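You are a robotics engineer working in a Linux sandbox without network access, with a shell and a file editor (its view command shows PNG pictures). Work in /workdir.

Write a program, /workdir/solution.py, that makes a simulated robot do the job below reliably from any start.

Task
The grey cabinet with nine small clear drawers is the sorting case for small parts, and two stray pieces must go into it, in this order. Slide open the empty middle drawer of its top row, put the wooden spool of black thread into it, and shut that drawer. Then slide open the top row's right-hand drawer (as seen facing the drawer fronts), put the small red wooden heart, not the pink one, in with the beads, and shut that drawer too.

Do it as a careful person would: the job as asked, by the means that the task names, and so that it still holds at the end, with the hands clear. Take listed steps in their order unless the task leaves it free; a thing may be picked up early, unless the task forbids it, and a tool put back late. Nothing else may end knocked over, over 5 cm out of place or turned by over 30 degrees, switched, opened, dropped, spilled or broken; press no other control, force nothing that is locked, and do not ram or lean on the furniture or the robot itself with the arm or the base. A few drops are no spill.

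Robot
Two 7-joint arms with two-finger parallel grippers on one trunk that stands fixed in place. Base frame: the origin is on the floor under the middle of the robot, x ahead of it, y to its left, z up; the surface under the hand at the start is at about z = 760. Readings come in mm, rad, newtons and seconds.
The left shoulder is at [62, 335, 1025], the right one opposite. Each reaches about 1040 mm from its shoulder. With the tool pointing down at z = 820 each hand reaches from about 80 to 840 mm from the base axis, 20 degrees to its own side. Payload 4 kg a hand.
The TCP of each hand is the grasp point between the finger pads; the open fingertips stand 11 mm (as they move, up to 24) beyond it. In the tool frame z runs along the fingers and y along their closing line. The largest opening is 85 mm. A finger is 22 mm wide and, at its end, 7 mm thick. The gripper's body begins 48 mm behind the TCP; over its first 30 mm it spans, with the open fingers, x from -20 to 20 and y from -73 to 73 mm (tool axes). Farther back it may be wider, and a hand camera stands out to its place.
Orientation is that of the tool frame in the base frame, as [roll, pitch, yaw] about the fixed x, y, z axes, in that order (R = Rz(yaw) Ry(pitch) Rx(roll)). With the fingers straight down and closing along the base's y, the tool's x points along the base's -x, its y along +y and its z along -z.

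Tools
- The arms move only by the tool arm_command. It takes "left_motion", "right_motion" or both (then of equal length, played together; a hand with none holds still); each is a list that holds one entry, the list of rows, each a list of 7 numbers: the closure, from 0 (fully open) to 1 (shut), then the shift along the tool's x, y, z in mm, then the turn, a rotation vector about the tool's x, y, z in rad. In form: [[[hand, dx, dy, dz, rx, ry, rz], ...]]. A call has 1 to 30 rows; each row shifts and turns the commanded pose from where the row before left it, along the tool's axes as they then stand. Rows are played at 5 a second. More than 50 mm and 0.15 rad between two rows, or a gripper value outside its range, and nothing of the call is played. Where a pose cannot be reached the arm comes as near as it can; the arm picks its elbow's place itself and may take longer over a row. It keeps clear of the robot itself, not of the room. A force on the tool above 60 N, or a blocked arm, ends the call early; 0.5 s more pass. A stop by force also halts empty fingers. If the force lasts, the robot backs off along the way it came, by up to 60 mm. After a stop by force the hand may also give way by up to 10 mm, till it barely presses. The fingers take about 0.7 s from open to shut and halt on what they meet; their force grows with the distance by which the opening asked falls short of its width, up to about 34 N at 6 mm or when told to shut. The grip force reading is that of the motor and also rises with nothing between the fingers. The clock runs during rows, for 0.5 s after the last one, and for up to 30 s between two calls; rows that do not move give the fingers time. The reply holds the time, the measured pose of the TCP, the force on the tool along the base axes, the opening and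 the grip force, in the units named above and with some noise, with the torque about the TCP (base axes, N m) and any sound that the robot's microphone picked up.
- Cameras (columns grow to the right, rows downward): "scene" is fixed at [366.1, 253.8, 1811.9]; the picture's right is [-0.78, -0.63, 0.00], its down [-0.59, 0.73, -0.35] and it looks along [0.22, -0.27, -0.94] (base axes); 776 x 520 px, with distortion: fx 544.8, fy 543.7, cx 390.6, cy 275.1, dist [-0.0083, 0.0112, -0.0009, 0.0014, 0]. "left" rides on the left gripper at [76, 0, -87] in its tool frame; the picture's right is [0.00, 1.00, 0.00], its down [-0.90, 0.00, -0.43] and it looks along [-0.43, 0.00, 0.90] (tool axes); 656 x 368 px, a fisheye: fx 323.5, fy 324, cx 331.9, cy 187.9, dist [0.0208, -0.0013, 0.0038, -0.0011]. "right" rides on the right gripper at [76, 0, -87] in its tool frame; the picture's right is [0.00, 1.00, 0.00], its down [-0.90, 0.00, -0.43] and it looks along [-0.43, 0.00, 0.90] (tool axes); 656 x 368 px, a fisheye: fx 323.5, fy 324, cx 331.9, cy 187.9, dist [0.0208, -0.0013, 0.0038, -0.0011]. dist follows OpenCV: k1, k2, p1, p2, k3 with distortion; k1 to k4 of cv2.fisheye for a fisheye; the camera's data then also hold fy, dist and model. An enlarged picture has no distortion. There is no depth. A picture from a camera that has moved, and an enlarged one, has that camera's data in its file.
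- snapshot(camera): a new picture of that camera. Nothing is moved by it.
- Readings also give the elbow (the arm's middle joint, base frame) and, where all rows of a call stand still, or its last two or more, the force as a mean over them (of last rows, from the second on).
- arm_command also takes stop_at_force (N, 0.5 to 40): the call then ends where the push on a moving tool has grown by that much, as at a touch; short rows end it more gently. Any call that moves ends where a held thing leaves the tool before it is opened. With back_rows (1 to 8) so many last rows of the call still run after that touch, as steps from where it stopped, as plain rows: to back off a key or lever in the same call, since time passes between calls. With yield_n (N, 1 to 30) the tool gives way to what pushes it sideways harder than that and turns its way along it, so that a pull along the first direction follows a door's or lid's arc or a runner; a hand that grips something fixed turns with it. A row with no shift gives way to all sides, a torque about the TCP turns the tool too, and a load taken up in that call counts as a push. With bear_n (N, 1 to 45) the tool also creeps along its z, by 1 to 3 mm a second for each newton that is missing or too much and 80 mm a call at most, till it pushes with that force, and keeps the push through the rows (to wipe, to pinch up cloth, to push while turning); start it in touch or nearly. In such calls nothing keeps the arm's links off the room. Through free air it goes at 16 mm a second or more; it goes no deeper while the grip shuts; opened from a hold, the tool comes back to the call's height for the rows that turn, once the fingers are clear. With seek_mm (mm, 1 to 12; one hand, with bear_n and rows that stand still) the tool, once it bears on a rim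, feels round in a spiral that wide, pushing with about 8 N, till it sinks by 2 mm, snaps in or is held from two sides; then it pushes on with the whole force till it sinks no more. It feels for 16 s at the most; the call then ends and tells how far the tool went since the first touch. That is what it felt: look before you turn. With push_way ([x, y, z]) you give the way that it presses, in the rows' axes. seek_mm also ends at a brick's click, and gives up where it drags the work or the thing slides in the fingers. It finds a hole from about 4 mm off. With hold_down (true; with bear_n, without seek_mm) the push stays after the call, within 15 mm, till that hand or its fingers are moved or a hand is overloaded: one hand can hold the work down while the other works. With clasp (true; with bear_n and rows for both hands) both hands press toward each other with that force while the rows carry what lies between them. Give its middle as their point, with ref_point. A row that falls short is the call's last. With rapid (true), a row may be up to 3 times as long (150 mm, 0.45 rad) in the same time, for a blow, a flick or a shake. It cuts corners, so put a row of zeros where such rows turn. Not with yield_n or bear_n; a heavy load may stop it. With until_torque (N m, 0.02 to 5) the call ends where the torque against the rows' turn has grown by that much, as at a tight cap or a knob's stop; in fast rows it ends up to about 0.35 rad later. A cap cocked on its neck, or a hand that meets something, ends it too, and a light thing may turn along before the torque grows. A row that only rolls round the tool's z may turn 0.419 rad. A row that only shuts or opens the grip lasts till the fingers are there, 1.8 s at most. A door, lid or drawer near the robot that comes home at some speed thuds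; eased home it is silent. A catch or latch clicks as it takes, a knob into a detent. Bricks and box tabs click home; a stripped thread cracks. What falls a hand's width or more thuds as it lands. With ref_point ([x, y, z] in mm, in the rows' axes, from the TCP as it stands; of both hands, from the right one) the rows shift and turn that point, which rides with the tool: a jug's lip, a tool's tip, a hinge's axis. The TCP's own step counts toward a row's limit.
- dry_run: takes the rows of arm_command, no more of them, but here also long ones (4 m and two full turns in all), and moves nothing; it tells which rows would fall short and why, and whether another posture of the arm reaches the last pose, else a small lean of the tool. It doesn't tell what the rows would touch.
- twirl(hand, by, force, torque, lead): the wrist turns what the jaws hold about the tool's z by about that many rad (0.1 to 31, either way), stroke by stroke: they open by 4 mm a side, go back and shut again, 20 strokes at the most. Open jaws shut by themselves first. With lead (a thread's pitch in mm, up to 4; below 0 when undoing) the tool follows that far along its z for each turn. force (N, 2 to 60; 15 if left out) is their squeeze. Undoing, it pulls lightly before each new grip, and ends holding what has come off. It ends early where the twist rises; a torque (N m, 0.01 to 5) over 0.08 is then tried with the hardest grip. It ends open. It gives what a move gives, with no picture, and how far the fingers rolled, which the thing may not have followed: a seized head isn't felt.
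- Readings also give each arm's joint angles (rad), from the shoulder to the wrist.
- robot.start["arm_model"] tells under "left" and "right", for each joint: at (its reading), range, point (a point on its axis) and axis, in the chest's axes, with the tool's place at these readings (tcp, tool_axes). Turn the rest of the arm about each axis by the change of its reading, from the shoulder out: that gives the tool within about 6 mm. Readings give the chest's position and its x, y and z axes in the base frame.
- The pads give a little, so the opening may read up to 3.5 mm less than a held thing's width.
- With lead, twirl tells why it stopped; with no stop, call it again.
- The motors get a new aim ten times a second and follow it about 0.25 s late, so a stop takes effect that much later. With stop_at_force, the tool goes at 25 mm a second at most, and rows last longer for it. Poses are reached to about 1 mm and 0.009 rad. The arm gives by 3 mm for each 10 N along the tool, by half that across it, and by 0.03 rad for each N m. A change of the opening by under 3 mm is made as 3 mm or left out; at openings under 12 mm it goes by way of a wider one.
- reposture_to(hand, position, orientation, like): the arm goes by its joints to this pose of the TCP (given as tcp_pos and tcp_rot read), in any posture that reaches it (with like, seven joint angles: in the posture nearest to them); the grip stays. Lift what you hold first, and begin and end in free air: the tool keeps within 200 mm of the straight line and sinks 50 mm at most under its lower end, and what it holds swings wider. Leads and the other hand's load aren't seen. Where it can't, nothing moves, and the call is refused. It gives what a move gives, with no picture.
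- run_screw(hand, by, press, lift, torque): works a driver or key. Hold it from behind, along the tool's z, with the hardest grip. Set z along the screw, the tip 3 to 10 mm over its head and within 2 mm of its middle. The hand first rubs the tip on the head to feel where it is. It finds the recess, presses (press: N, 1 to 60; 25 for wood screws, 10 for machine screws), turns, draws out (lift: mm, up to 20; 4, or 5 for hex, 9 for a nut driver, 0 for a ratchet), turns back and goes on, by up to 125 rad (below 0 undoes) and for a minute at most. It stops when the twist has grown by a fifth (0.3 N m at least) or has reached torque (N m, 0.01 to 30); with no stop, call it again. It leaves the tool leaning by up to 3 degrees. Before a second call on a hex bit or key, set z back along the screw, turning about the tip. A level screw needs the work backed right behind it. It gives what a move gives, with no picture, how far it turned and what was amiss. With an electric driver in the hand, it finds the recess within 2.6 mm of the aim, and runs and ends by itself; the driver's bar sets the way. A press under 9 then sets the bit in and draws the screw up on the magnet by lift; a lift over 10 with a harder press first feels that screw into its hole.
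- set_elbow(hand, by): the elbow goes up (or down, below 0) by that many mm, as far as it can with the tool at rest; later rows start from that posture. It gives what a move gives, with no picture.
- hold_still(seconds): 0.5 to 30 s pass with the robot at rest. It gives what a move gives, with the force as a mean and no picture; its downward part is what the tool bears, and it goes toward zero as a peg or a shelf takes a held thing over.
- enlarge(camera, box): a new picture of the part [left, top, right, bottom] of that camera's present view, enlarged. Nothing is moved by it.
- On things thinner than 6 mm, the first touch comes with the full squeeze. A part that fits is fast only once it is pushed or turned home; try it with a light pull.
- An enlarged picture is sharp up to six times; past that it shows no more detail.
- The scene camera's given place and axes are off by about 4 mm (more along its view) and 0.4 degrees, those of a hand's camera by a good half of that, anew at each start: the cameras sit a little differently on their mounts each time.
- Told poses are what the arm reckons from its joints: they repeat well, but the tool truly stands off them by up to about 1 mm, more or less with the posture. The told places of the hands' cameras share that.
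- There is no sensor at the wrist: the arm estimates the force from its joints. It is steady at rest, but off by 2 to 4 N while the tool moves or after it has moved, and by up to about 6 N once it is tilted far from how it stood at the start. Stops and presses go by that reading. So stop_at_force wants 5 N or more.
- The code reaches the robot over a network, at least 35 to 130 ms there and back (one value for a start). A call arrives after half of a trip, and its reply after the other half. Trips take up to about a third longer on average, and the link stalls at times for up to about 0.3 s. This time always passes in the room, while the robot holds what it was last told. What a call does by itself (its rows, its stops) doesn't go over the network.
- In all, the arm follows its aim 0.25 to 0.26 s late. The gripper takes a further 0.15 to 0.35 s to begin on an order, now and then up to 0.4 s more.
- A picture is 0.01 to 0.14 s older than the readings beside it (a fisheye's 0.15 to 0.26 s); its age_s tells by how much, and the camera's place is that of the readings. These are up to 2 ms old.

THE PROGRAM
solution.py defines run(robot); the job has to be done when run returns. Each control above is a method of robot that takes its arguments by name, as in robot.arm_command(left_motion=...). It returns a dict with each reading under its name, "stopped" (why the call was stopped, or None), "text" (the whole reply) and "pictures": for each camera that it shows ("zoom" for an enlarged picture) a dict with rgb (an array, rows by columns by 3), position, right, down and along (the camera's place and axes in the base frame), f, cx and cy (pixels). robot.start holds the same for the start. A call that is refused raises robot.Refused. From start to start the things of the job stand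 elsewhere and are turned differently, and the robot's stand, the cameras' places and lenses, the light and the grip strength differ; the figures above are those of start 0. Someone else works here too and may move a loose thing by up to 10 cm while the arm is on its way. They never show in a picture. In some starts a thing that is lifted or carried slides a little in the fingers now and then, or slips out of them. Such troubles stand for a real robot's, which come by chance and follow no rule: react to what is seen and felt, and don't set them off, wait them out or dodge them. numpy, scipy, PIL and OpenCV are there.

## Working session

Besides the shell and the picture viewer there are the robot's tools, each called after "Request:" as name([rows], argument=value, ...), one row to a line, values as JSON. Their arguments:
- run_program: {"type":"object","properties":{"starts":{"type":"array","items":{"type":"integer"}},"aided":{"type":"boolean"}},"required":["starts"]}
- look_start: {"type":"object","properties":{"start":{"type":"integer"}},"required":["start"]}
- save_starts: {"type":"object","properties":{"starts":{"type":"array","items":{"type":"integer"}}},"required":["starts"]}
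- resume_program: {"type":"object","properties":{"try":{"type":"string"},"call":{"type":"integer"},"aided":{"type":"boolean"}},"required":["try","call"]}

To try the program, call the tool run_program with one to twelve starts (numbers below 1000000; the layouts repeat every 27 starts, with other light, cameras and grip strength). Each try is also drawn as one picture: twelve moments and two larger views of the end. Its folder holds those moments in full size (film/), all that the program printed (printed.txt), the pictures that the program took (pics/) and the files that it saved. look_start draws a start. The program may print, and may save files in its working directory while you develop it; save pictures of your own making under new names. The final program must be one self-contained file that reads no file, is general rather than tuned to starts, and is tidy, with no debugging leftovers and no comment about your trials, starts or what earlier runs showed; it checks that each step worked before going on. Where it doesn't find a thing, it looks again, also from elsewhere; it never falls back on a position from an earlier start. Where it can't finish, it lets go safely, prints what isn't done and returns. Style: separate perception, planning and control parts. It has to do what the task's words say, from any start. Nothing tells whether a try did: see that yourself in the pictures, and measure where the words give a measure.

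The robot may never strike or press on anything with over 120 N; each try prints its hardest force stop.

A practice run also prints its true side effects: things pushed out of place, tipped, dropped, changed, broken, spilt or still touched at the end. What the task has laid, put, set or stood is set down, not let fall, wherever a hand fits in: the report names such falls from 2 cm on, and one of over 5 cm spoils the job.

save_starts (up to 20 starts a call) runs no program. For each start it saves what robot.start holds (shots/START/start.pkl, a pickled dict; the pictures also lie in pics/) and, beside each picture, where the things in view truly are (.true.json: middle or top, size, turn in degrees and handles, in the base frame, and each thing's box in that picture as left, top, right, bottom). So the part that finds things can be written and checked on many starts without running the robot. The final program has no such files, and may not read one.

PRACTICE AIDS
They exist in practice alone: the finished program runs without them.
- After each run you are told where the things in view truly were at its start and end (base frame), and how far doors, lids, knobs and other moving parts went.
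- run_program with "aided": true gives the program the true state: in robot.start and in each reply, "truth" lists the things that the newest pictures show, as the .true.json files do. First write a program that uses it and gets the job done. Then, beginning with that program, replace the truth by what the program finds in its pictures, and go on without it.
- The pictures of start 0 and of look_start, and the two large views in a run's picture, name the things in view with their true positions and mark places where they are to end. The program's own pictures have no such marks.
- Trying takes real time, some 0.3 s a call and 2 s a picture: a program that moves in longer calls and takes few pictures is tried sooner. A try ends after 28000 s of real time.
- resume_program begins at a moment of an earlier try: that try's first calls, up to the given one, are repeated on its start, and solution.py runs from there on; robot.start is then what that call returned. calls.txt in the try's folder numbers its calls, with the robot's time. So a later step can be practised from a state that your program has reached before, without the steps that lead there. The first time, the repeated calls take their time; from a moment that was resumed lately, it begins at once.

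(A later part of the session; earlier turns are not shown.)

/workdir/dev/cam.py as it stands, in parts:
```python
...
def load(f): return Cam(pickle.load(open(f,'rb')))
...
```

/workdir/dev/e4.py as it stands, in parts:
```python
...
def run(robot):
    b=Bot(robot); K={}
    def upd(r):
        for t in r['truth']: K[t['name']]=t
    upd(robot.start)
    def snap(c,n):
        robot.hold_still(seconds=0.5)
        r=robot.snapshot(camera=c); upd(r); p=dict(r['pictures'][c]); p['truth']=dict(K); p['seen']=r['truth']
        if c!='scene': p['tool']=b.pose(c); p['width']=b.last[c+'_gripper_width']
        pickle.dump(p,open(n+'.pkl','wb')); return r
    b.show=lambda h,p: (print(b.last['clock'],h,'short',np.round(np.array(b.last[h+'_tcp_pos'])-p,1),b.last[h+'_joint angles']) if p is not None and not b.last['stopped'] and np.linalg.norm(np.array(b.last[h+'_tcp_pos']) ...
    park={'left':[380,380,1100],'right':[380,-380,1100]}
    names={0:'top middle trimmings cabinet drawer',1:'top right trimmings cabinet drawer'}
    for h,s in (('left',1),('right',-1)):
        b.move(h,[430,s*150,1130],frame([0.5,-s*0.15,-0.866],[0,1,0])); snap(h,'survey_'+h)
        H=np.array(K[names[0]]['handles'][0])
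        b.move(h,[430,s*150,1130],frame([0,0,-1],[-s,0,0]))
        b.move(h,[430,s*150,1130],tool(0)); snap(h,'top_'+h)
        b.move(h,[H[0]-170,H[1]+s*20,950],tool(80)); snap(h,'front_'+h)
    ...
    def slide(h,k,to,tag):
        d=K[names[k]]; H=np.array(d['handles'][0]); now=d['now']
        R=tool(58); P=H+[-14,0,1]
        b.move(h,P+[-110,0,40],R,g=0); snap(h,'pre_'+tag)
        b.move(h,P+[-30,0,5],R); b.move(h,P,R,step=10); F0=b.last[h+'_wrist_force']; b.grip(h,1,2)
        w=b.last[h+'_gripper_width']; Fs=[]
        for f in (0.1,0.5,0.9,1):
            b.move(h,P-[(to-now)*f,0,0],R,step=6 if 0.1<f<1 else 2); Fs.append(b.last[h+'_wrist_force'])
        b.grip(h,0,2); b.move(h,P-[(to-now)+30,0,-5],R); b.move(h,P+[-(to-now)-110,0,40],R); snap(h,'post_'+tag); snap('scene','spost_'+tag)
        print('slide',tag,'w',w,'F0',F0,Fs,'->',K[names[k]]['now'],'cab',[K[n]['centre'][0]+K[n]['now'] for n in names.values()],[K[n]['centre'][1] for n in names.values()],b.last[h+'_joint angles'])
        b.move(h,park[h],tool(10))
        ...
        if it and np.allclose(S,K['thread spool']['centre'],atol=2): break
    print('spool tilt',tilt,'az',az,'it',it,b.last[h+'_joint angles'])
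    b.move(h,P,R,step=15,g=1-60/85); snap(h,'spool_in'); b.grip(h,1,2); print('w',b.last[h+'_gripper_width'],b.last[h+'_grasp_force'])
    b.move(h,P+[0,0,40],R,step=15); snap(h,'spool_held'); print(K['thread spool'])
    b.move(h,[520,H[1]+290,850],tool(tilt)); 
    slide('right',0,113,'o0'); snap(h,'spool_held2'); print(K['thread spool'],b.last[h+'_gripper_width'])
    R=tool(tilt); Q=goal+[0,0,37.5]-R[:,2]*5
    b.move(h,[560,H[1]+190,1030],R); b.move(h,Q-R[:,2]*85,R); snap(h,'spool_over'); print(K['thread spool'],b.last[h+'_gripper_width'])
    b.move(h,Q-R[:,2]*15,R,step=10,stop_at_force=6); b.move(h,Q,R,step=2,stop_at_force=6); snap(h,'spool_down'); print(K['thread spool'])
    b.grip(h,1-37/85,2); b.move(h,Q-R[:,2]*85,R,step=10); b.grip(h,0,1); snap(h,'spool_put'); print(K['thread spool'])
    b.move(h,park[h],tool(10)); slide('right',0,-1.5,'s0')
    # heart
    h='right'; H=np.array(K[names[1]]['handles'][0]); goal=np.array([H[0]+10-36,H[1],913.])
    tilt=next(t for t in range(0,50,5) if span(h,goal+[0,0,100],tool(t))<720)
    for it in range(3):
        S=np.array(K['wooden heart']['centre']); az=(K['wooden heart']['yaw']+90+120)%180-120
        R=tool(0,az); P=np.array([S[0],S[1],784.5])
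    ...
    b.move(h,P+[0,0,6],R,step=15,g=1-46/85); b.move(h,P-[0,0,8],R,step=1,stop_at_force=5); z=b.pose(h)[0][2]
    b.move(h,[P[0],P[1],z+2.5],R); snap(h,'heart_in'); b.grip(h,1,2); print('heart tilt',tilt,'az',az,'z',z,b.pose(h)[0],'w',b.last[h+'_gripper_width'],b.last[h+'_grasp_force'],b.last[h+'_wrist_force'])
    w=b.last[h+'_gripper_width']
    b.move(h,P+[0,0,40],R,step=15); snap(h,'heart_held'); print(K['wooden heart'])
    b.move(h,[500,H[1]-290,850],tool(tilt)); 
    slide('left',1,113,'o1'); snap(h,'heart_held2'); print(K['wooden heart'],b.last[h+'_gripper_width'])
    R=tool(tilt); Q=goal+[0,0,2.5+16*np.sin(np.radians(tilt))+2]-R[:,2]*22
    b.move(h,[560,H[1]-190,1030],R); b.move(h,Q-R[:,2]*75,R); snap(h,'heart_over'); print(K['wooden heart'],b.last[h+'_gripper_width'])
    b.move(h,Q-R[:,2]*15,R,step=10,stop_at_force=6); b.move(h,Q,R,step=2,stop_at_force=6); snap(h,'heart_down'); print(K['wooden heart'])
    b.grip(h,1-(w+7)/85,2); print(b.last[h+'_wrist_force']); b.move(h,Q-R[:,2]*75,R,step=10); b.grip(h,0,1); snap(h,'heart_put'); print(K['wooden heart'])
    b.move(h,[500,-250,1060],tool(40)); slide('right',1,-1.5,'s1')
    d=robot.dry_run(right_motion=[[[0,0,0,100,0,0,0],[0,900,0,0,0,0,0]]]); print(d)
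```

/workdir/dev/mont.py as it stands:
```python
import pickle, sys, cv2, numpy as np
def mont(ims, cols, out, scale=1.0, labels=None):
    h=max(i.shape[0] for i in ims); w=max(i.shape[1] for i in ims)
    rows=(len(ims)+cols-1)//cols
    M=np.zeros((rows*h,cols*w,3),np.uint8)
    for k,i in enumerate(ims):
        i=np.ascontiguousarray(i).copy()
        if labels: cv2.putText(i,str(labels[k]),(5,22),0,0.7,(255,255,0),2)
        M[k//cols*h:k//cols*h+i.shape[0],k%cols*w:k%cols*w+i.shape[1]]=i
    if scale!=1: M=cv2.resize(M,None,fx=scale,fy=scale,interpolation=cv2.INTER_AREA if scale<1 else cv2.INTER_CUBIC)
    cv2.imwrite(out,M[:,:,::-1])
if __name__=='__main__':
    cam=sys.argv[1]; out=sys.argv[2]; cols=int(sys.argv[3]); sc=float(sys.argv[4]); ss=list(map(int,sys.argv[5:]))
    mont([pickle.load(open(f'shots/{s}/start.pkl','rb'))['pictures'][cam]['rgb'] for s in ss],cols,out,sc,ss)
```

```bash
cd /workdir; cut -c1-260 runs/007_start0/printed.txt | head -50
```

```text
spool tilt 10 az 90 it 1 [0.738, 0.51, 0.674, 2.0, -0.204, 0.771, -1.541]
w 27.3 34.0
{'name': 'thread spool', 'centre': [433.0, 295.0, 820.0], 'size': [28.0, 28.0, 43.0], 'yaw': -65.0, 'tilt': 0, 'foot_top_z': [799.0, 842.0]}
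61.5 right short [ 0.1 -0.4 -3. ] [1.614, 0.923, 1.159, 1.693, -0.112, 0.236, -0.892]
slide o0 w 67.2 F0 [2.3, 0.0, 0.3] [[4.3, -2.5, -1.6], [2.1, 0.0, -0.5], [2.0, -3.6, 0.0], [2.5, -3.0, -0.2]] -> 109.9 cab [796.9, 797.0] [70.0, -46.0] [1.737, 0.675, 0.84, 1.866, 0.986, 0.494, -1.969]
{'name': 'thread spool', 'centre': [520.0, 360.0, 830.0], 'size': [28.0, 28.0, 43.0], 'yaw': -154.0, 'tilt': 0, 'foot_top_z': [808.0, 851.0]} 27.3
{'name': 'thread spool', 'centre': [666.0, 70.0, 1019.0], 'size': [28.0, 28.0, 43.0], 'yaw': -155.0, 'tilt': 0, 'foot_top_z': [998.0, 1041.0]} 27.3
{'name': 'thread spool', 'centre': [681.0, 70.0, 936.0], 'size': [28.0, 28.0, 43.0], 'yaw': -155.0, 'tilt': 0, 'foot_top_z': [915.0, 958.0]}
{'name': 'thread spool', 'centre': [679.0, 70.0, 934.0], 'size': [28.0, 28.0, 43.0], 'yaw': -154.0, 'tilt': 0, 'foot_top_z': [913.0, 956.0]}
128.1 right short [-3.  -0.7  0.3] [1.133, 0.887, 0.602, 1.445, 0.983, 0.326, -1.752]
slide s0 w 67.2 F0 [0.1, -2.4, -0.2] [[0.5, -0.3, 1.8], [-2.6, 0.9, 1.7], [1.7, -0.5, 2.9], [-3.1, -3.2, 3.4]] -> 0.0 cab [796.0, 796.0] [69.0, -47.0] [1.398, 0.724, 0.698, 1.679, 1.03, 0.41, -1.859]
141.4 right short [ 0.7 -2.  -2.5] [0.648, 0.916, 0.866, 1.075, -0.653, 1.412, -1.773]
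149.4 right STOP stopped in row 13 (right hand): the force on the tool changed by as much as was asked; the commanded pose now lies on the row's line, as far along as the tool got [639.3, -157.9, 781.5] [0.1, -0.8, -0.6] 46.5
heart tilt 10 az -107.0 z 781.5 [ 638.7 -158.4  783.6] w 31.8 33.0 [0.8, -2.0, -1.2]
{'name': 'wooden heart', 'centre': [640.0, -157.0, 804.0], 'size': [32.0, 29.0, 5.0], 'yaw': -17.0, 'tilt': 0, 'foot_top_z': [801.0, 807.0]}
slide o1 w 67.2 F0 [-0.8, -3.3, 1.3] [[0.4, -0.6, 0.7], [0.2, -2.5, -0.1], [-0.8, -3.2, 3.1], [-1.4, -3.6, 2.1]] -> 112.6 cab [795.0, 794.6] [69.0, -47.0] [1.463, 0.532, 0.412, 1.941, 1.342, 0.705, -2.238]
{'name': 'wooden heart', 'centre': [665.0, -416.0, 762.0], 'size': [32.0, 29.0, 5.0], 'yaw': -40.0, 'tilt': 0, 'foot_top_z': [760.0, 765.0]} 31.8
{'name': 'wooden heart', 'centre': [679.0, -48.0, 995.0], 'size': [32.0, 29.0, 5.0], 'yaw': 90.0, 'tilt': 10, 'foot_top_z': [990.0, 1000.0]} 31.8
{'name': 'wooden heart', 'centre': [692.0, -47.0, 922.0], 'size': [32.0, 29.0, 5.0], 'yaw': 90.0, 'tilt': 11, 'foot_top_z': [917.0, 927.0]}
[0.1, 1.2, 0.6]
{'name': 'wooden heart', 'centre': [692.0, -47.0, 915.0], 'size': [32.0, 29.0, 5.0], 'yaw': 91.0, 'tilt': 0, 'foot_top_z': [913.0, 918.0]}
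228.2 right short [ 2.7 -2.4 -1.1] [0.848, 0.663, 0.264, 1.808, 1.873, 0.456, -2.431]
slide s1 w 67.2 F0 [-1.1, -0.5, -0.6] [[0.2, -0.1, 2.8], [-0.9, -1.4, 1.8], [-0.4, 0.7, 3.0], [-3.6, -1.3, 2.5]] -> 0.1 cab [794.0, 795.1] [69.0, -47.0] [0.99, 0.497, 0.248, 1.99, 1.775, 0.572, -2.393]
{'stopped': None, 'text': 'right hand would fall short: row 2 (row 2: joint 4 at its end (1 is at the shoulder); short by 530.0 mm and 0.0 rad; no clear posture reaches the last pose from here)', 'right hand would fall short': 'row 2 (row 2: joint 4 at its end
```

View /workdir/runs/007_start0/film.png

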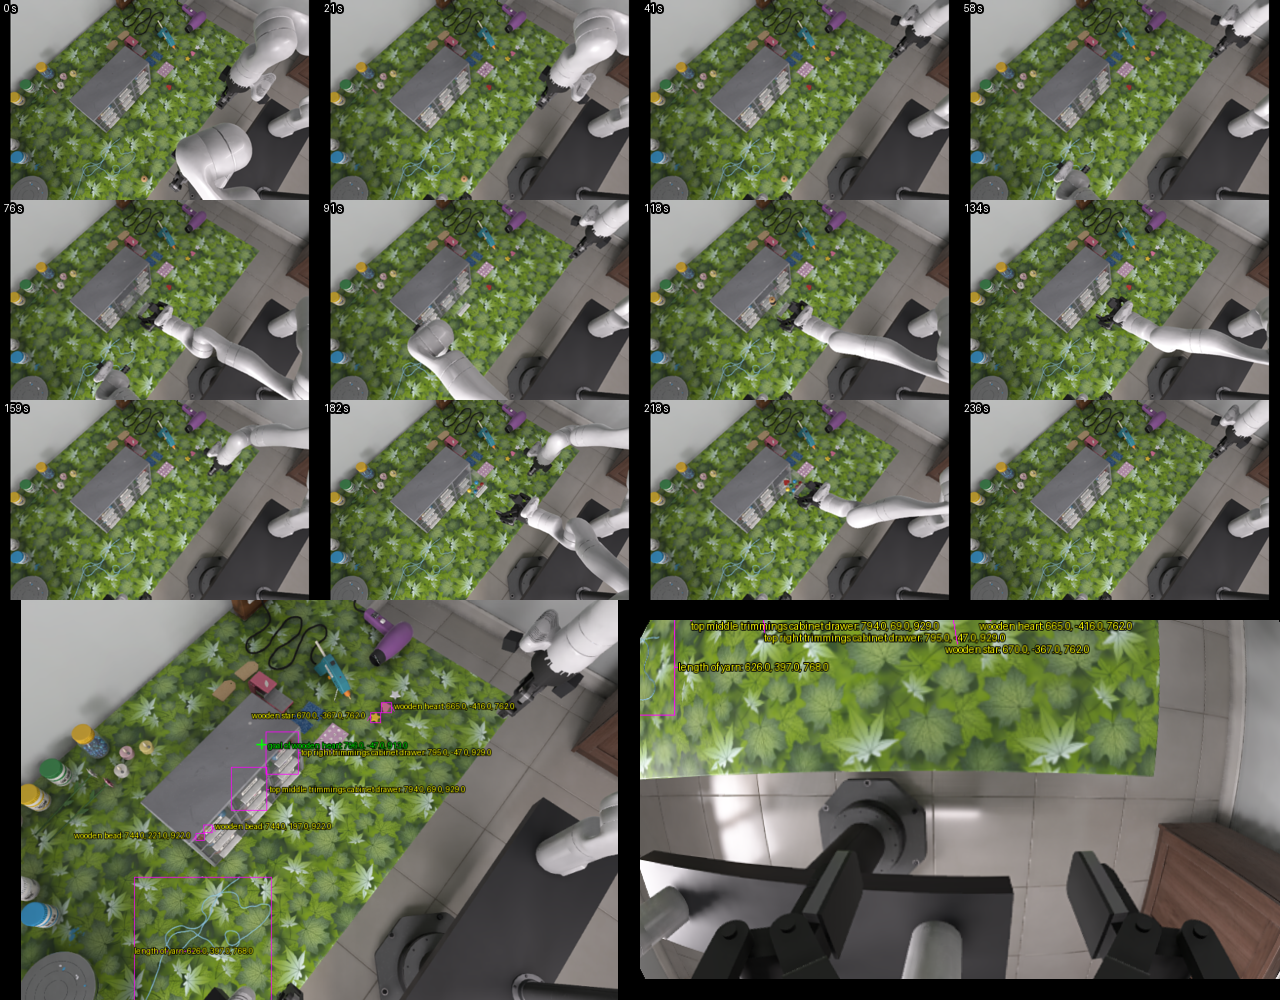

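```bash
cd /workdir; python3 - <<'E'
s=open('dev/e4.py').read()
s=s.replace("""        for t in r['truth']: K[t['name']]=t
""","""        for t in r['truth']:
            if t['name']=='wooden heart' and 'pink' in K and np.hypot(*(np.array(t['centre'][:2])-K['pink']))<8: continue
            K[t['name']]=t
""").replace("    upd(robot.start)\n","""    upd(robot.start); K['pink']=np.array(K['top middle trimmings cabinet drawer']['handles'][0][:2])+[-57,-486]
    log=open('log.txt','w',buffering=1)
    def print(*a):
        log.write(' '.join(str((x['centre'],x['yaw'],x['tilt']) if isinstance(x,dict) else x) for x in a)+'\\n')
""").replace("    d=robot.dry_run(right_motion=[[[0,0,0,100,0,0,0],[0,900,0,0,0,0,0]]]); print(d)\n","")
s=s.replace("b.last['stopped'],b.last[h+'_tcp_pos']","b.last['text'][:400].replace('\\n',' ') if 'as much as was asked' not in b.last['stopped'] else 'touch',b.last[h+'_tcp_pos']")
s=s.replace("; snap('scene','spost_'+tag)","").replace("; snap(h,'spool_down'); print(K['thread spool'])","").replace("; snap(h,'heart_down'); print(K['wooden heart'])","")
open('dev/e4.py','w').write(s)
E
cat dev/base.py dev/e4.py > solution.py
```

```text
(no output)
```

Request:
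run_program(starts=[11,12,10,26,1,15], aided=true)

```text
start 11: the program ran to its end; ended at 232 s after 144 calls; force stops 0; side effects: none; picture: runs/008_start11/film.png
truly, at the start (base frame, mm): top middle trimmings cabinet drawer middle [800.0, 20.0, 929.0], slid to 0.0 (shut 0.0, open 117.0); thread spool middle [398.0, -14.0, 781.0], turned 116.0 degrees; top middle trimmings cabinet drawer inside top [802.0, 20.0, 913.0], turned -90.0 degrees; top right trimmings cabinet drawer middle [800.0, -96.0, 929.0], slid to 0.0 (shut 0.0, open 117.0); wooden heart middle [463.0, -194.0, 762.0], turned -70.0 degrees; top right trimmings cabinet drawer inside top [801.0, -96.0, 913.0], turned -90.0 degrees
truly, at the end (base frame, mm): top middle trimmings cabinet drawer middle [795.0, 24.0, 929.0], slid to 0.0 (shut 0.0, open 117.0); thread spool middle [790.0, 24.0, 934.0], turned 116.0 degrees; top right trimmings cabinet drawer middle [795.0, -92.0, 929.0], slid to 0.1 (shut 0.0, open 117.0); wooden heart middle [804.0, -91.0, 915.0], turned -90.0 degrees; top right trimmings cabinet drawer inside top [796.0, -92.0, 913.0], turned -90.0 degrees; length of yarn middle [626.0, 347.0, 768.0]; leaf-patterned jar middle [581.0, 651.0, 827.0], turned 90.0 degrees; wooden star middle [670.0, -417.0, 762.0], turned -65.0 degrees
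truly, parts that move: top middle trimmings cabinet drawer slides from 0 (shut) to 117 (open) mm: 0 at the start, 0 to 111.2 on the way, 0 at the end; top right trimmings cabinet drawer slides from 0 (shut) to 117 (open) mm: 0 at the start, 0 to 112.5 on the way, 0.1 at the end; top left trimmings cabinet drawer slides from 0 (shut) to 117 (open) mm: 0 at the start, 0 to 0 on the way, 0 at the end; middle left trimmings cabinet drawer slides from 0 (shut) to 117 (open) mm: 0 at the start, 0 to 0 on the way, 0 at the end; middle middle trimmings cabinet drawer slides from 0 (shut) to 117 (open) mm: 0 at the start, 0 to 0 on the way, 0 at the end; bottom right trimmings cabinet drawer slides from 0 (shut) to 117 (open) mm: 0 at the start, 0 to 0 on the way, 0 at the end; middle right trimmings cabinet drawer slides from 0 (shut) to 117 (open) mm: 0 at the start, 0 to 0 on the way, 0 at the end; glue gun switch slides from 0 (shut) to 13 (open) mm: 0 at the start, 0 to 0 on the way, 0 at the end

start 12: the program ran to its end; ended at 219 s after 146 calls; force stops 0; side effects: none; picture: runs/008_start12/film.png
truly, at the start (base frame, mm): top middle trimmings cabinet drawer middle [900.0, -30.0, 929.0], slid to 0.0 (shut 0.0, open 117.0); thread spool middle [676.0, 249.0, 781.0], turned 115.0 degrees; top right trimmings cabinet drawer middle [900.0, -146.0, 929.0], slid to 0.0 (shut 0.0, open 117.0); wooden heart middle [638.0, -342.0, 762.0], turned -114.0 degrees
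truly, at the end (base frame, mm): top middle trimmings cabinet drawer middle [893.0, -30.0, 929.0], slid to 0.0 (shut 0.0, open 117.0); thread spool middle [797.0, -104.0, 774.0], turned -85.0 degrees; top right trimmings cabinet drawer middle [892.0, -146.0, 929.0], slid to 0.1 (shut 0.0, open 117.0); wooden heart middle [903.0, -146.0, 915.0], turned -90.0 degrees; top right trimmings cabinet drawer inside top [894.0, -146.0, 913.0], turned -90.0 degrees
truly, parts that move: top middle trimmings cabinet drawer slides from 0 (shut) to 117 (open) mm: 0 at the start, 0 to 108.8 on the way, 0 at the end; top right trimmings cabinet drawer slides from 0 (shut) to 117 (open) mm: 0 at the start, 0 to 113.3 on the way, 0.1 at the end; middle middle trimmings cabinet drawer slides from 0 (shut) to 117 (open) mm: 0 at the start, 0 to 0 on the way, 0 at the end; top left trimmings cabinet drawer slides from 0 (shut) to 117 (open) mm: 0 at the start, 0 to 0 on the way, 0 at the end; middle left trimmings cabinet drawer slides from 0 (shut) to 117 (open) mm: 0 at the start, 0 to 0 on the way, 0 at the end; bottom left trimmings cabinet drawer slides from 0 (shut) to 117 (open) mm: 0 at the start, 0 to 0 on the way, 0 at the end; middle right trimmings cabinet drawer slides from 0 (shut) to 117 (open) mm: 0 at the start, 0 to 0 on the way, 0 at the end

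start 10: the program ran to its end; ended at 225 s after 144 calls; force stops 0; side effects: none; picture: runs/008_start10/film.png
truly, at the start (base frame, mm): top middle trimmings cabinet drawer middle [800.0, 20.0, 929.0], slid to 0.0 (shut 0.0, open 117.0); thread spool middle [462.0, 104.0, 781.0], turned 69.0 degrees; top middle trimmings cabinet drawer inside top [802.0, 20.0, 913.0], turned -90.0 degrees; top right trimmings cabinet drawer middle [800.0, -96.0, 929.0], slid to 0.0 (shut 0.0, open 117.0); wooden heart middle [573.0, -248.0, 762.0], turned 7.0 degrees; top right trimmings cabinet drawer inside top [801.0, -96.0, 913.0], turned -90.0 degrees
truly, at the end (base frame, mm): top middle trimmings cabinet drawer middle [794.0, 19.0, 929.0], slid to 0.0 (shut 0.0, open 117.0); thread spool middle [788.0, 18.0, 934.0], turned 64.0 degrees; top right trimmings cabinet drawer middle [794.0, -97.0, 929.0], slid to 0.2 (shut 0.0, open 117.0); wooden heart middle [804.0, -96.0, 915.0], turned 90.0 degrees; top right trimmings cabinet drawer inside top [795.0, -97.0, 913.0], turned -90.0 degrees; length of yarn middle [626.0, 347.0, 768.0]; leaf-patterned jar middle [581.0, 651.0, 827.0], turned 90.0 degrees; wooden star middle [670.0, -417.0, 762.0], turned -65.0 degrees; wooden heart middle [665.0, -466.0, 762.0], turned -40.0 degrees
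truly, parts that move: top middle trimmings cabinet drawer slides from 0 (shut) to 117 (open) mm: 0 at the start, 0 to 110.6 on the way, 0 at the end; top right trimmings cabinet drawer slides from 0 (shut) to 117 (open) mm: 0 at the start, 0 to 112.7 on the way, 0.2 at the end; top left trimmings cabinet drawer slides from 0 (shut) to 117 (open) mm: 0 at the start, 0 to 0 on the way, 0 at the end; middle left trimmings cabinet drawer slides from 0 (shut) to 117 (open) mm: 0 at the start, 0 to 0 on the way, 0 at the end; middle middle trimmings cabinet drawer slides from 0 (shut) to 117 (open) mm: 0 at the start, 0 to 0 on the way, 0 at the end; middle right trimmings cabinet drawer slides from 0 (shut) to 117 (open) mm: 0 at the start, 0 to 0.1 on the way, 0 at the end

start 26: the program ran to its end; ended at 234 s after 144 calls; force stops 0; side effects: none; picture: runs/008_start26/film.png
truly, at the start (base frame, mm): top middle trimmings cabinet drawer middle [850.0, 70.0, 929.0], slid to 0.0 (shut 0.0, open 117.0); thread spool middle [471.0, 138.0, 781.0], turned 97.0 degrees; top right trimmings cabinet drawer middle [850.0, -46.0, 929.0], slid to 0.0 (shut 0.0, open 117.0); wooden heart middle [439.0, -77.0, 762.0], turned -106.0 degrees
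truly, at the end (base frame, mm): top middle trimmings cabinet drawer middle [848.0, 70.0, 929.0], slid to 0.0 (shut 0.0, open 117.0); thread spool middle [842.0, 70.0, 934.0], turned 81.0 degrees; top right trimmings cabinet drawer middle [848.0, -46.0, 929.0], slid to 0.1 (shut 0.0, open 117.0); wooden heart middle [858.0, -48.0, 915.0], turned -74.0 degrees; top right trimmings cabinet drawer inside top [849.0, -46.0, 913.0], turned -90.0 degrees; length of yarn middle [676.0, 397.0, 768.0]
truly, parts that move: top middle trimmings cabinet drawer slides from 0 (shut) to 117 (open) mm: 0 at the start, 0 to 112.7 on the way, 0 at the end; top right trimmings cabinet drawer slides from 0 (shut) to 117 (open) mm: 0 at the start, 0 to 114.1 on the way, 0.1 at the end; middle middle trimmings cabinet drawer slides from 0 (shut) to 117 (open) mm: 0 at the start, 0 to 0 on the way, 0 at the end; top left trimmings cabinet drawer slides from 0 (shut) to 117 (open) mm: 0 at the start, 0 to 0 on the way, 0 at the end; middle right trimmings cabinet drawer slides from 0 (shut) to 117 (open) mm: 0 at the start, 0 to 0 on the way, 0 at the end; glue gun switch slides from 0 (shut) to 13 (open) mm: 0 at the start, 0 to 0 on the way, 0 at the end; glue gun trigger turns from 0 (shut) to 22 (open) degrees: -0 at the start, -0 to -0 on the way, -0 at the end

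start 1: the program ran to its end; ended at 229 s after 145 calls; force stops 0; side effects: none; picture: runs/008_start1/film.png
truly, at the start (base frame, mm): top middle trimmings cabinet drawer middle [800.0, 20.0, 929.0], slid to 0.0 (shut 0.0, open 117.0); thread spool middle [606.0, 225.0, 781.0], turned -46.0 degrees; top middle trimmings cabinet drawer inside top [802.0, 20.0, 913.0], turned -90.0 degrees; top right trimmings cabinet drawer middle [800.0, -96.0, 929.0], slid to 0.0 (shut 0.0, open 117.0); wooden heart middle [399.0, -135.0, 762.0], turned -72.0 degrees; top right trimmings cabinet drawer inside top [801.0, -96.0, 913.0], turned -90.0 degrees; wooden bead middle [750.0, -132.0, 922.0], turned -90.0 degrees; wooden bead middle [750.0, -108.0, 922.0], turned -90.0 degrees; wooden bead middle [750.0, -84.0, 922.0], turned -90.0 degrees; wooden bead middle [750.0, -60.0, 922.0], turned -90.0 degrees; wooden bead middle [776.0, -122.0, 922.0], turned -90.0 degrees; wooden bead middle [776.0, -70.0, 922.0], turned -90.0 degrees
truly, at the end (base frame, mm): top middle trimmings cabinet drawer middle [793.0, 22.0, 929.0], slid to 0.0 (shut 0.0, open 117.0); thread spool middle [596.0, 365.0, 774.0], turned 38.0 degrees; top right trimmings cabinet drawer middle [794.0, -94.0, 929.0], slid to 0.0 (shut 0.0, open 117.0); wooden heart middle [805.0, -94.0, 915.0], turned -90.0 degrees; top right trimmings cabinet drawer inside top [795.0, -94.0, 913.0], turned -90.0 degrees; length of yarn middle [634.0, 344.0, 769.0]; leaf-patterned jar middle [581.0, 651.0, 827.0], turned 90.0 degrees; wooden star middle [670.0, -417.0, 762.0], turned -65.0 degrees; wooden heart middle [665.0, -466.0, 762.0], turned -40.0 degrees
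truly, parts that move: top middle trimmings cabinet drawer slides from 0 (shut) to 117 (open) mm: 0 at the start, 0 to 109.9 on the way, 0 at the end; top right trimmings cabinet drawer slides from 0 (shut) to 117 (open) mm: 0 at the start, 0 to 114.7 on the way, 0 at the end; top left trimmings cabinet drawer slides from 0 (shut) to 117 (open) mm: 0 at the start, 0 to 0 on the way, 0 at the end; bottom left trimmings cabinet drawer slides from 0 (shut) to 117 (open) mm: 0 at the start, 0 to 0 on the way, 0 at the end; middle left trimmings cabinet drawer slides from 0 (shut) to 117 (open) mm: 0 at the start, 0 to 0 on the way, 0 at the end; middle middle trimmings cabinet drawer slides from 0 (shut) to 117 (open) mm: 0 at the start, 0 to 0 on the way, 0 at the end; middle right trimmings cabinet drawer slides from 0 (shut) to 117 (open) mm: 0 at the start, 0 to 0 on the way, 0 at the end

start 15: the program ran to its end; ended at 245 s after 149 calls; force stops 0; side effects: motif was dropped, not set down; wooden heart was let fall 13 cm into its place; picture: runs/008_start15/film.png
truly, at the start (base frame, mm): top middle trimmings cabinet drawer middle [850.0, 20.0, 929.0], slid to 0.0 (shut 0.0, open 117.0); thread spool middle [653.0, -50.0, 781.0], turned -15.0 degrees; top middle trimmings cabinet drawer inside top [851.0, 20.0, 913.0], turned -90.0 degrees; top right trimmings cabinet drawer middle [850.0, -96.0, 929.0], slid to 0.0 (shut 0.0, open 117.0); wooden heart middle [692.0, -268.0, 762.0], turned 121.0 degrees; top right trimmings cabinet drawer inside top [851.0, -96.0, 913.0], turned -90.0 degrees
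truly, at the end (base frame, mm): top middle trimmings cabinet drawer middle [848.0, 21.0, 929.0], slid to 0.0 (shut 0.0, open 117.0); thread spool middle [843.0, 22.0, 934.0], turned -15.0 degrees; top middle trimmings cabinet drawer inside top [850.0, 21.0, 913.0], turned -90.0 degrees; top right trimmings cabinet drawer middle [848.0, -95.0, 929.0], slid to 0.0 (shut 0.0, open 117.0); wooden heart middle [650.0, -34.0, 762.0], turned 154.0 degrees; top right trimmings cabinet drawer inside top [850.0, -95.0, 913.0], turned -90.0 degrees; length of yarn middle [676.0, 347.0, 768.0]
truly, parts that move: top middle trimmings cabinet drawer slides from 0 (shut) to 117 (open) mm: 0 at the start, 0 to 109.9 on the way, 0 at the end; top right trimmings cabinet drawer slides from 0 (shut) to 117 (open) mm: 0 at the start, 0 to 0 on the way, 0 at the end; middle middle trimmings cabinet drawer slides from 0 (shut) to 117 (open) mm: 0 at the start, 0 to 0 on the way, 0 at the end; top left trimmings cabinet drawer slides from 0 (shut) to 117 (open) mm: 0 at the start, 0 to 0 on the way, 0 at the end; bottom right trimmings cabinet drawer slides from 0 (shut) to 117 (open) mm: 0 at the start, 0 to 0 on the way, 0 at the end; middle right trimmings cabinet drawer slides from 0 (shut) to 117 (open) mm: 0 at the start, 0 to 0 on the way, 0 at the end
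```

```bash
cd /workdir; for s in 12 1 15; do echo == $s; grep -v '^slide' runs/008_start$s/log.txt | cut -c1-330; done; for s in 11 10 26; do echo == $s; grep -E 'slide|heart tilt' runs/008_start$s/log.txt | cut -c1-200; done
```

```text
== 12
spool tilt 35 az 0 it 1 [2.77, -0.749, 2.381, 1.995, 1.829, 0.539, -1.749]
w 27.3 31.9
([676.0, 249.0, 822.0], 115.0, 0)
([524.0, 259.0, 832.0], 115.0, 0) 27.3
86.5 left short [-63.6  72.1   2. ] [3.061, -1.016, 1.6, 1.384, 1.609, 1.485, -1.316]
([670.0, 42.0, 1008.0], 115.0, 0) 27.3
88.6 left short [-102.6   72.5   59.5] [3.06, -1.028, 1.583, 1.384, 1.625, 1.496, -1.325]
95.2 left short [-91.1  69.9  60. ] [3.061, -1.072, 1.581, 1.351, 1.667, 1.47, -1.311]
97.2 left short [-41.   70.2  -9.3] [3.061, -1.072, 1.583, 1.346, 1.667, 1.47, -1.306]
([797.0, -104.0, 774.0], -85.0, 90)
140.6 right STOP touch [638.2, -341.8, 781.5] [-1.2, 1.1, 2.1] 46.3
heart tilt 20 az -24.0 z 781.5 [ 637.7 -341.9  784.4] w 32.0 31.8 [-1.4, 1.3, -0.3]
([639.0, -342.0, 802.0], -114.0, 0)
([508.0, -435.0, 829.0], -90.0, 20) 32.0
([767.0, -148.0, 994.0], -91.0, 20) 32.0
[-0.7, 2.0, 0.7]
([791.0, -145.0, 915.0], -90.0, 0)
== 1
spool tilt 15 az 0 it 1 [2.794, -0.745, 2.288, 1.765, 0.941, 0.787, -0.955]
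w 27.2 39.5
([607.0, 224.0, 821.0], -46.0, 1)
([521.0, 307.0, 830.0], -46.0, 1) 27.2
88.2 left short [-28.1  55.9  -2.5] [3.061, -0.969, 1.655, 1.107, 1.22, 1.634, -1.025]
([634.0, 75.0, 1016.0], -46.0, 0) 27.2
90.3 left short [-44.5  55.9  63.5] [3.065, -0.972, 1.66, 1.101, 1.222, 1.632, -1.03]
92.8 left short [-42.8  55.8  73.3] [3.063, -0.979, 1.665, 1.103, 1.23, 1.614, -1.047]
95.0 left short [-19.8  54.5  -7.3] [3.063, -0.979, 1.663, 1.098, 1.229, 1.614, -1.044]
([596.0, 365.0, 774.0], 38.0, 90)
140.5 right STOP touch [399.4, -134.8, 781.5] [-1.4, -1.8, 0.4] 46.4
heart tilt 5 az 18.0 z 781.5 [ 399.1 -134.7  784.1] w 32.0 39.6 [-1.2, -1.2, 1.1]
([398.0, -135.0, 803.0], -73.0, 0)
171.5 left short [ 1.3  0.9 -4.2] [1.663, 0.955, 1.073, 1.712, 0.229, 0.246, -1.311]
([503.0, -385.0, 829.0], -90.0, 5) 32.0
([686.0, -95.0, 994.0], -90.0, 5) 32.0
[-0.7, -1.0, -1.0]
([691.0, -95.0, 915.0], -90.0, 0)
== 15
spool tilt 20 az 0 it 1 [0.965, 0.923, 0.597, 1.204, -0.351, 0.838, -0.442]
w 27.6 33.3
([653.0, -50.0, 822.0], -15.0, 0)
([522.0, 310.0, 830.0], -15.0, 0) 27.6
([703.0, 20.0, 1015.0], -15.0, 0) 27.6
([733.0, 21.0, 934.0], -15.0, 0)
129.5 right short [-1.5  2.   2.4] [-2.136, -0.695, -0.958, 1.772, -0.73, 1.707, 1.141]
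140.5 right STOP touch [692.2, -268.3, 781.6] [-1.7, 0.4, 1.8] 46.4
heart tilt 15 az 31.0 z 781.6 [ 692.2 -267.7  783.7] w 32.0 33.9 [-1.2, 0.4, 0.2]
([692.0, -268.0, 803.0], 121.0, 0)
151.5 left short [-59.8 107.8  25.2] [1.131, 0.464, 0.45, 1.765, 0.853, 0.478, -1.463]
154.2 left short [-137.8  104.9   59. ] [1.127, 0.473, 0.447, 1.754, 0.846, 0.48, -1.459]
154.9 left short [-166.7  104.4   63.9] [1.14, 0.476, 0.461, 1.759, 0.862, 0.471, -1.478]
181.5 left short [-149.3  100.1   61.4] [0.284, 0.625, -0.829, 1.703, 1.497, 1.033, -1.812]
182.3 left short [-104.1  100.1   61.4] [0.284, 0.625, -0.829, 1.703, 1.497, 1.033, -1.812]
183.0 left short [-58.9 100.   61.4] [0.284, 0.625, -0.829, 1.703, 1.497, 1.033, -1.812]
197.5 left short [-47.6 100.1  61.4] [0.284, 0.625, -0.829, 1.703, 1.497, 1.033, -1.812]
200.0 left short [-17.6 100.   56.4] [0.284, 0.625, -0.829, 1.703, 1.497, 1.033, -1.812]
200.8 left short [ 62.4 100.   21.4] [0.284, 0.625, -0.829, 1.703, 1.497, 1.033, -1.812]
([506.0, -384.0, 829.0], 90.0, 15) 32.0
([724.0, -95.0, 994.0], 90.0, 15) 32.0
[-0.5, -0.2, -0.4]
([650.0, -34.0, 762.0], 154.0, 0)
== 11
slide o0 w 67.2 F0 [0.1, 0.4, 0.6] [[0.0, -1.8, 0.8], [0.2, 1.6, 2.0], [-0.2, 0.3, 0.9], [-0.1, -1.1, 1.3]] -> 111.2 cab [798.2, 798.0] [20.0, -96.0] [1.789, 0.632, 0.951, 2.03, 1.194, 0.38, -2.157]
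slide s0 w 67.2 F0 [-0.3, 0.8, 1.4] [[-1.1, 2.2, 2.4], [-1.8, 2.9, 2.7], [-0.9, -2.1, 1.6], [-5.5, -1.7, 1.2]] -> 0.0 cab [798.0, 797.0] [24.0, -92.0] [1.435, 0.689, 0.824, 1.831, 1.239, 0.274, -2.058
heart tilt 5 az 20.0 z 782.1 [ 463.1 -193.8  784.3] w 32.0 35.0 [0.1, 0.6, -0.1]
slide o1 w 67.2 F0 [-2.8, 1.7, -1.3] [[-0.2, 0.3, -0.8], [-0.1, 3.5, -2.0], [-0.8, 2.6, -2.1], [-0.2, 2.2, -0.2]] -> 112.5 cab [797.0, 796.5] [23.0, -93.0] [1.461, 0.606, 0.382, 1.791, 1.223, 0.747, -
slide s1 w 67.2 F0 [-0.4, 1.3, 1.8] [[-0.8, 3.0, 3.3], [0.5, 2.5, 4.0], [0.7, 1.1, 4.0], [-5.5, -1.9, 4.5]] -> 0.1 cab [795.0, 795.1] [24.0, -92.0] [0.833, 0.44, 0.162, 2.087, 1.969, 0.569, -2.505]
== 10
slide o0 w 67.1 F0 [-4.8, 0.5, 0.0] [[-3.8, 1.7, 1.5], [-5.1, 1.5, 2.1], [-5.2, -0.1, 0.7], [-4.9, 1.4, 3.6]] -> 110.6 cab [797.6, 797.0] [20.0, -96.0] [1.787, 0.634, 0.953, 2.028, 1.183, 0.379, -2.14
slide s0 w 67.1 F0 [-4.7, 1.9, -0.5] [[-4.0, 2.4, 3.3], [-5.3, 4.6, 1.0], [-4.9, 4.3, 3.0], [-8.7, 0.9, 3.0]] -> 0.0 cab [796.0, 797.0] [19.0, -97.0] [1.456, 0.702, 0.855, 1.834, 1.215, 0.26, -2.04]
heart tilt 5 az -83.0 z 781.9 [ 572.9 -247.5  783.8] w 32.0 37.2 [0.0, -0.5, -1.8]
slide o1 w 67.1 F0 [-0.2, -1.2, 1.7] [[0.4, 0.7, 3.7], [0.2, -2.8, 4.3], [1.3, 0.3, 5.9], [-0.2, -0.6, 7.5]] -> 112.5 cab [795.0, 794.5] [19.0, -97.0] [1.71, 0.696, 0.778, 1.789, 0.944, 0.548, -1.939]
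slide s1 w 67.1 F0 [-5.1, 0.8, 0.8] [[-6.2, 2.3, 1.6], [-4.0, 2.6, 4.7], [-3.4, 2.2, 4.4], [-7.2, 1.0, 6.1]] -> 0.2 cab [794.0, 794.2] [19.0, -97.0] [0.565, 0.445, -0.187, 2.089, 1.941, 0.709, -2.412]
== 26
slide o0 w 67.3 F0 [0.3, -0.8, -2.7] [[3.5, -0.8, -1.8], [2.6, -1.8, 0.9], [2.7, -0.9, 1.1], [2.0, -2.5, 2.7]] -> 112.7 cab [849.7, 850.0] [70.0, -46.0] [1.682, 0.759, 0.965, 1.801, 0.77, 0.342, -1.73
slide s0 w 67.3 F0 [0.5, -0.8, -1.7] [[-0.1, 0.7, 2.1], [-1.1, 0.7, 1.4], [0.4, -0.7, 0.9], [-2.8, -1.8, 2.8]] -> 0.2 cab [849.2, 850.0] [70.0, -46.0] [1.319, 0.798, 0.756, 1.567, 0.812, 0.33, -1.627]
heart tilt 20 az -16.0 z 781.9 [438.6 -77.1 784. ] w 31.8 25.2 [1.9, 0.9, -0.2]
slide o1 w 67.3 F0 [1.5, 0.6, -3.7] [[4.8, -3.4, -1.9], [2.1, 2.8, -1.7], [4.7, 1.5, -0.8], [3.2, -2.5, -2.4]] -> 112.7 cab [848.0, 848.7] [70.0, -46.0] [1.545, 0.642, 0.737, 1.871, 1.21, 0.442, -2.08
slide s1 w 67.3 F0 [-0.8, 0.2, -4.0] [[0.0, 0.7, -3.2], [-0.9, 0.1, -2.2], [1.7, 1.7, -0.5], [-2.7, -2.2, 2.5]] -> 0.1 cab [848.0, 848.1] [70.0, -46.0] [0.902, 0.56, 0.265, 1.862, 1.77, 0.483, -2.316]
```

```bash
cd /workdir; python3 -c "
import sys; sys.path.insert(0,'/workdir/dev')
from mont import *
L=[(11,'survey_left'),(11,'front_right'),(11,'spool1'),(11,'heart1'),(10,'front_left'),(10,'post_o1'),(26,'survey_right'),(26,'spool0'),(26,'spool_put'),(26,'heart_put'),(12,'spool_held'),(12,'pre_s1')]
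mont([pickle.load(open(f'runs/008_start{s}/{n}.pkl','rb'))['rgb'] for s,n in L],3,'/workdir/view/x.png',1.0,[f'{s} {n}' for s,n in L])
"
```

```text
(no output)
```

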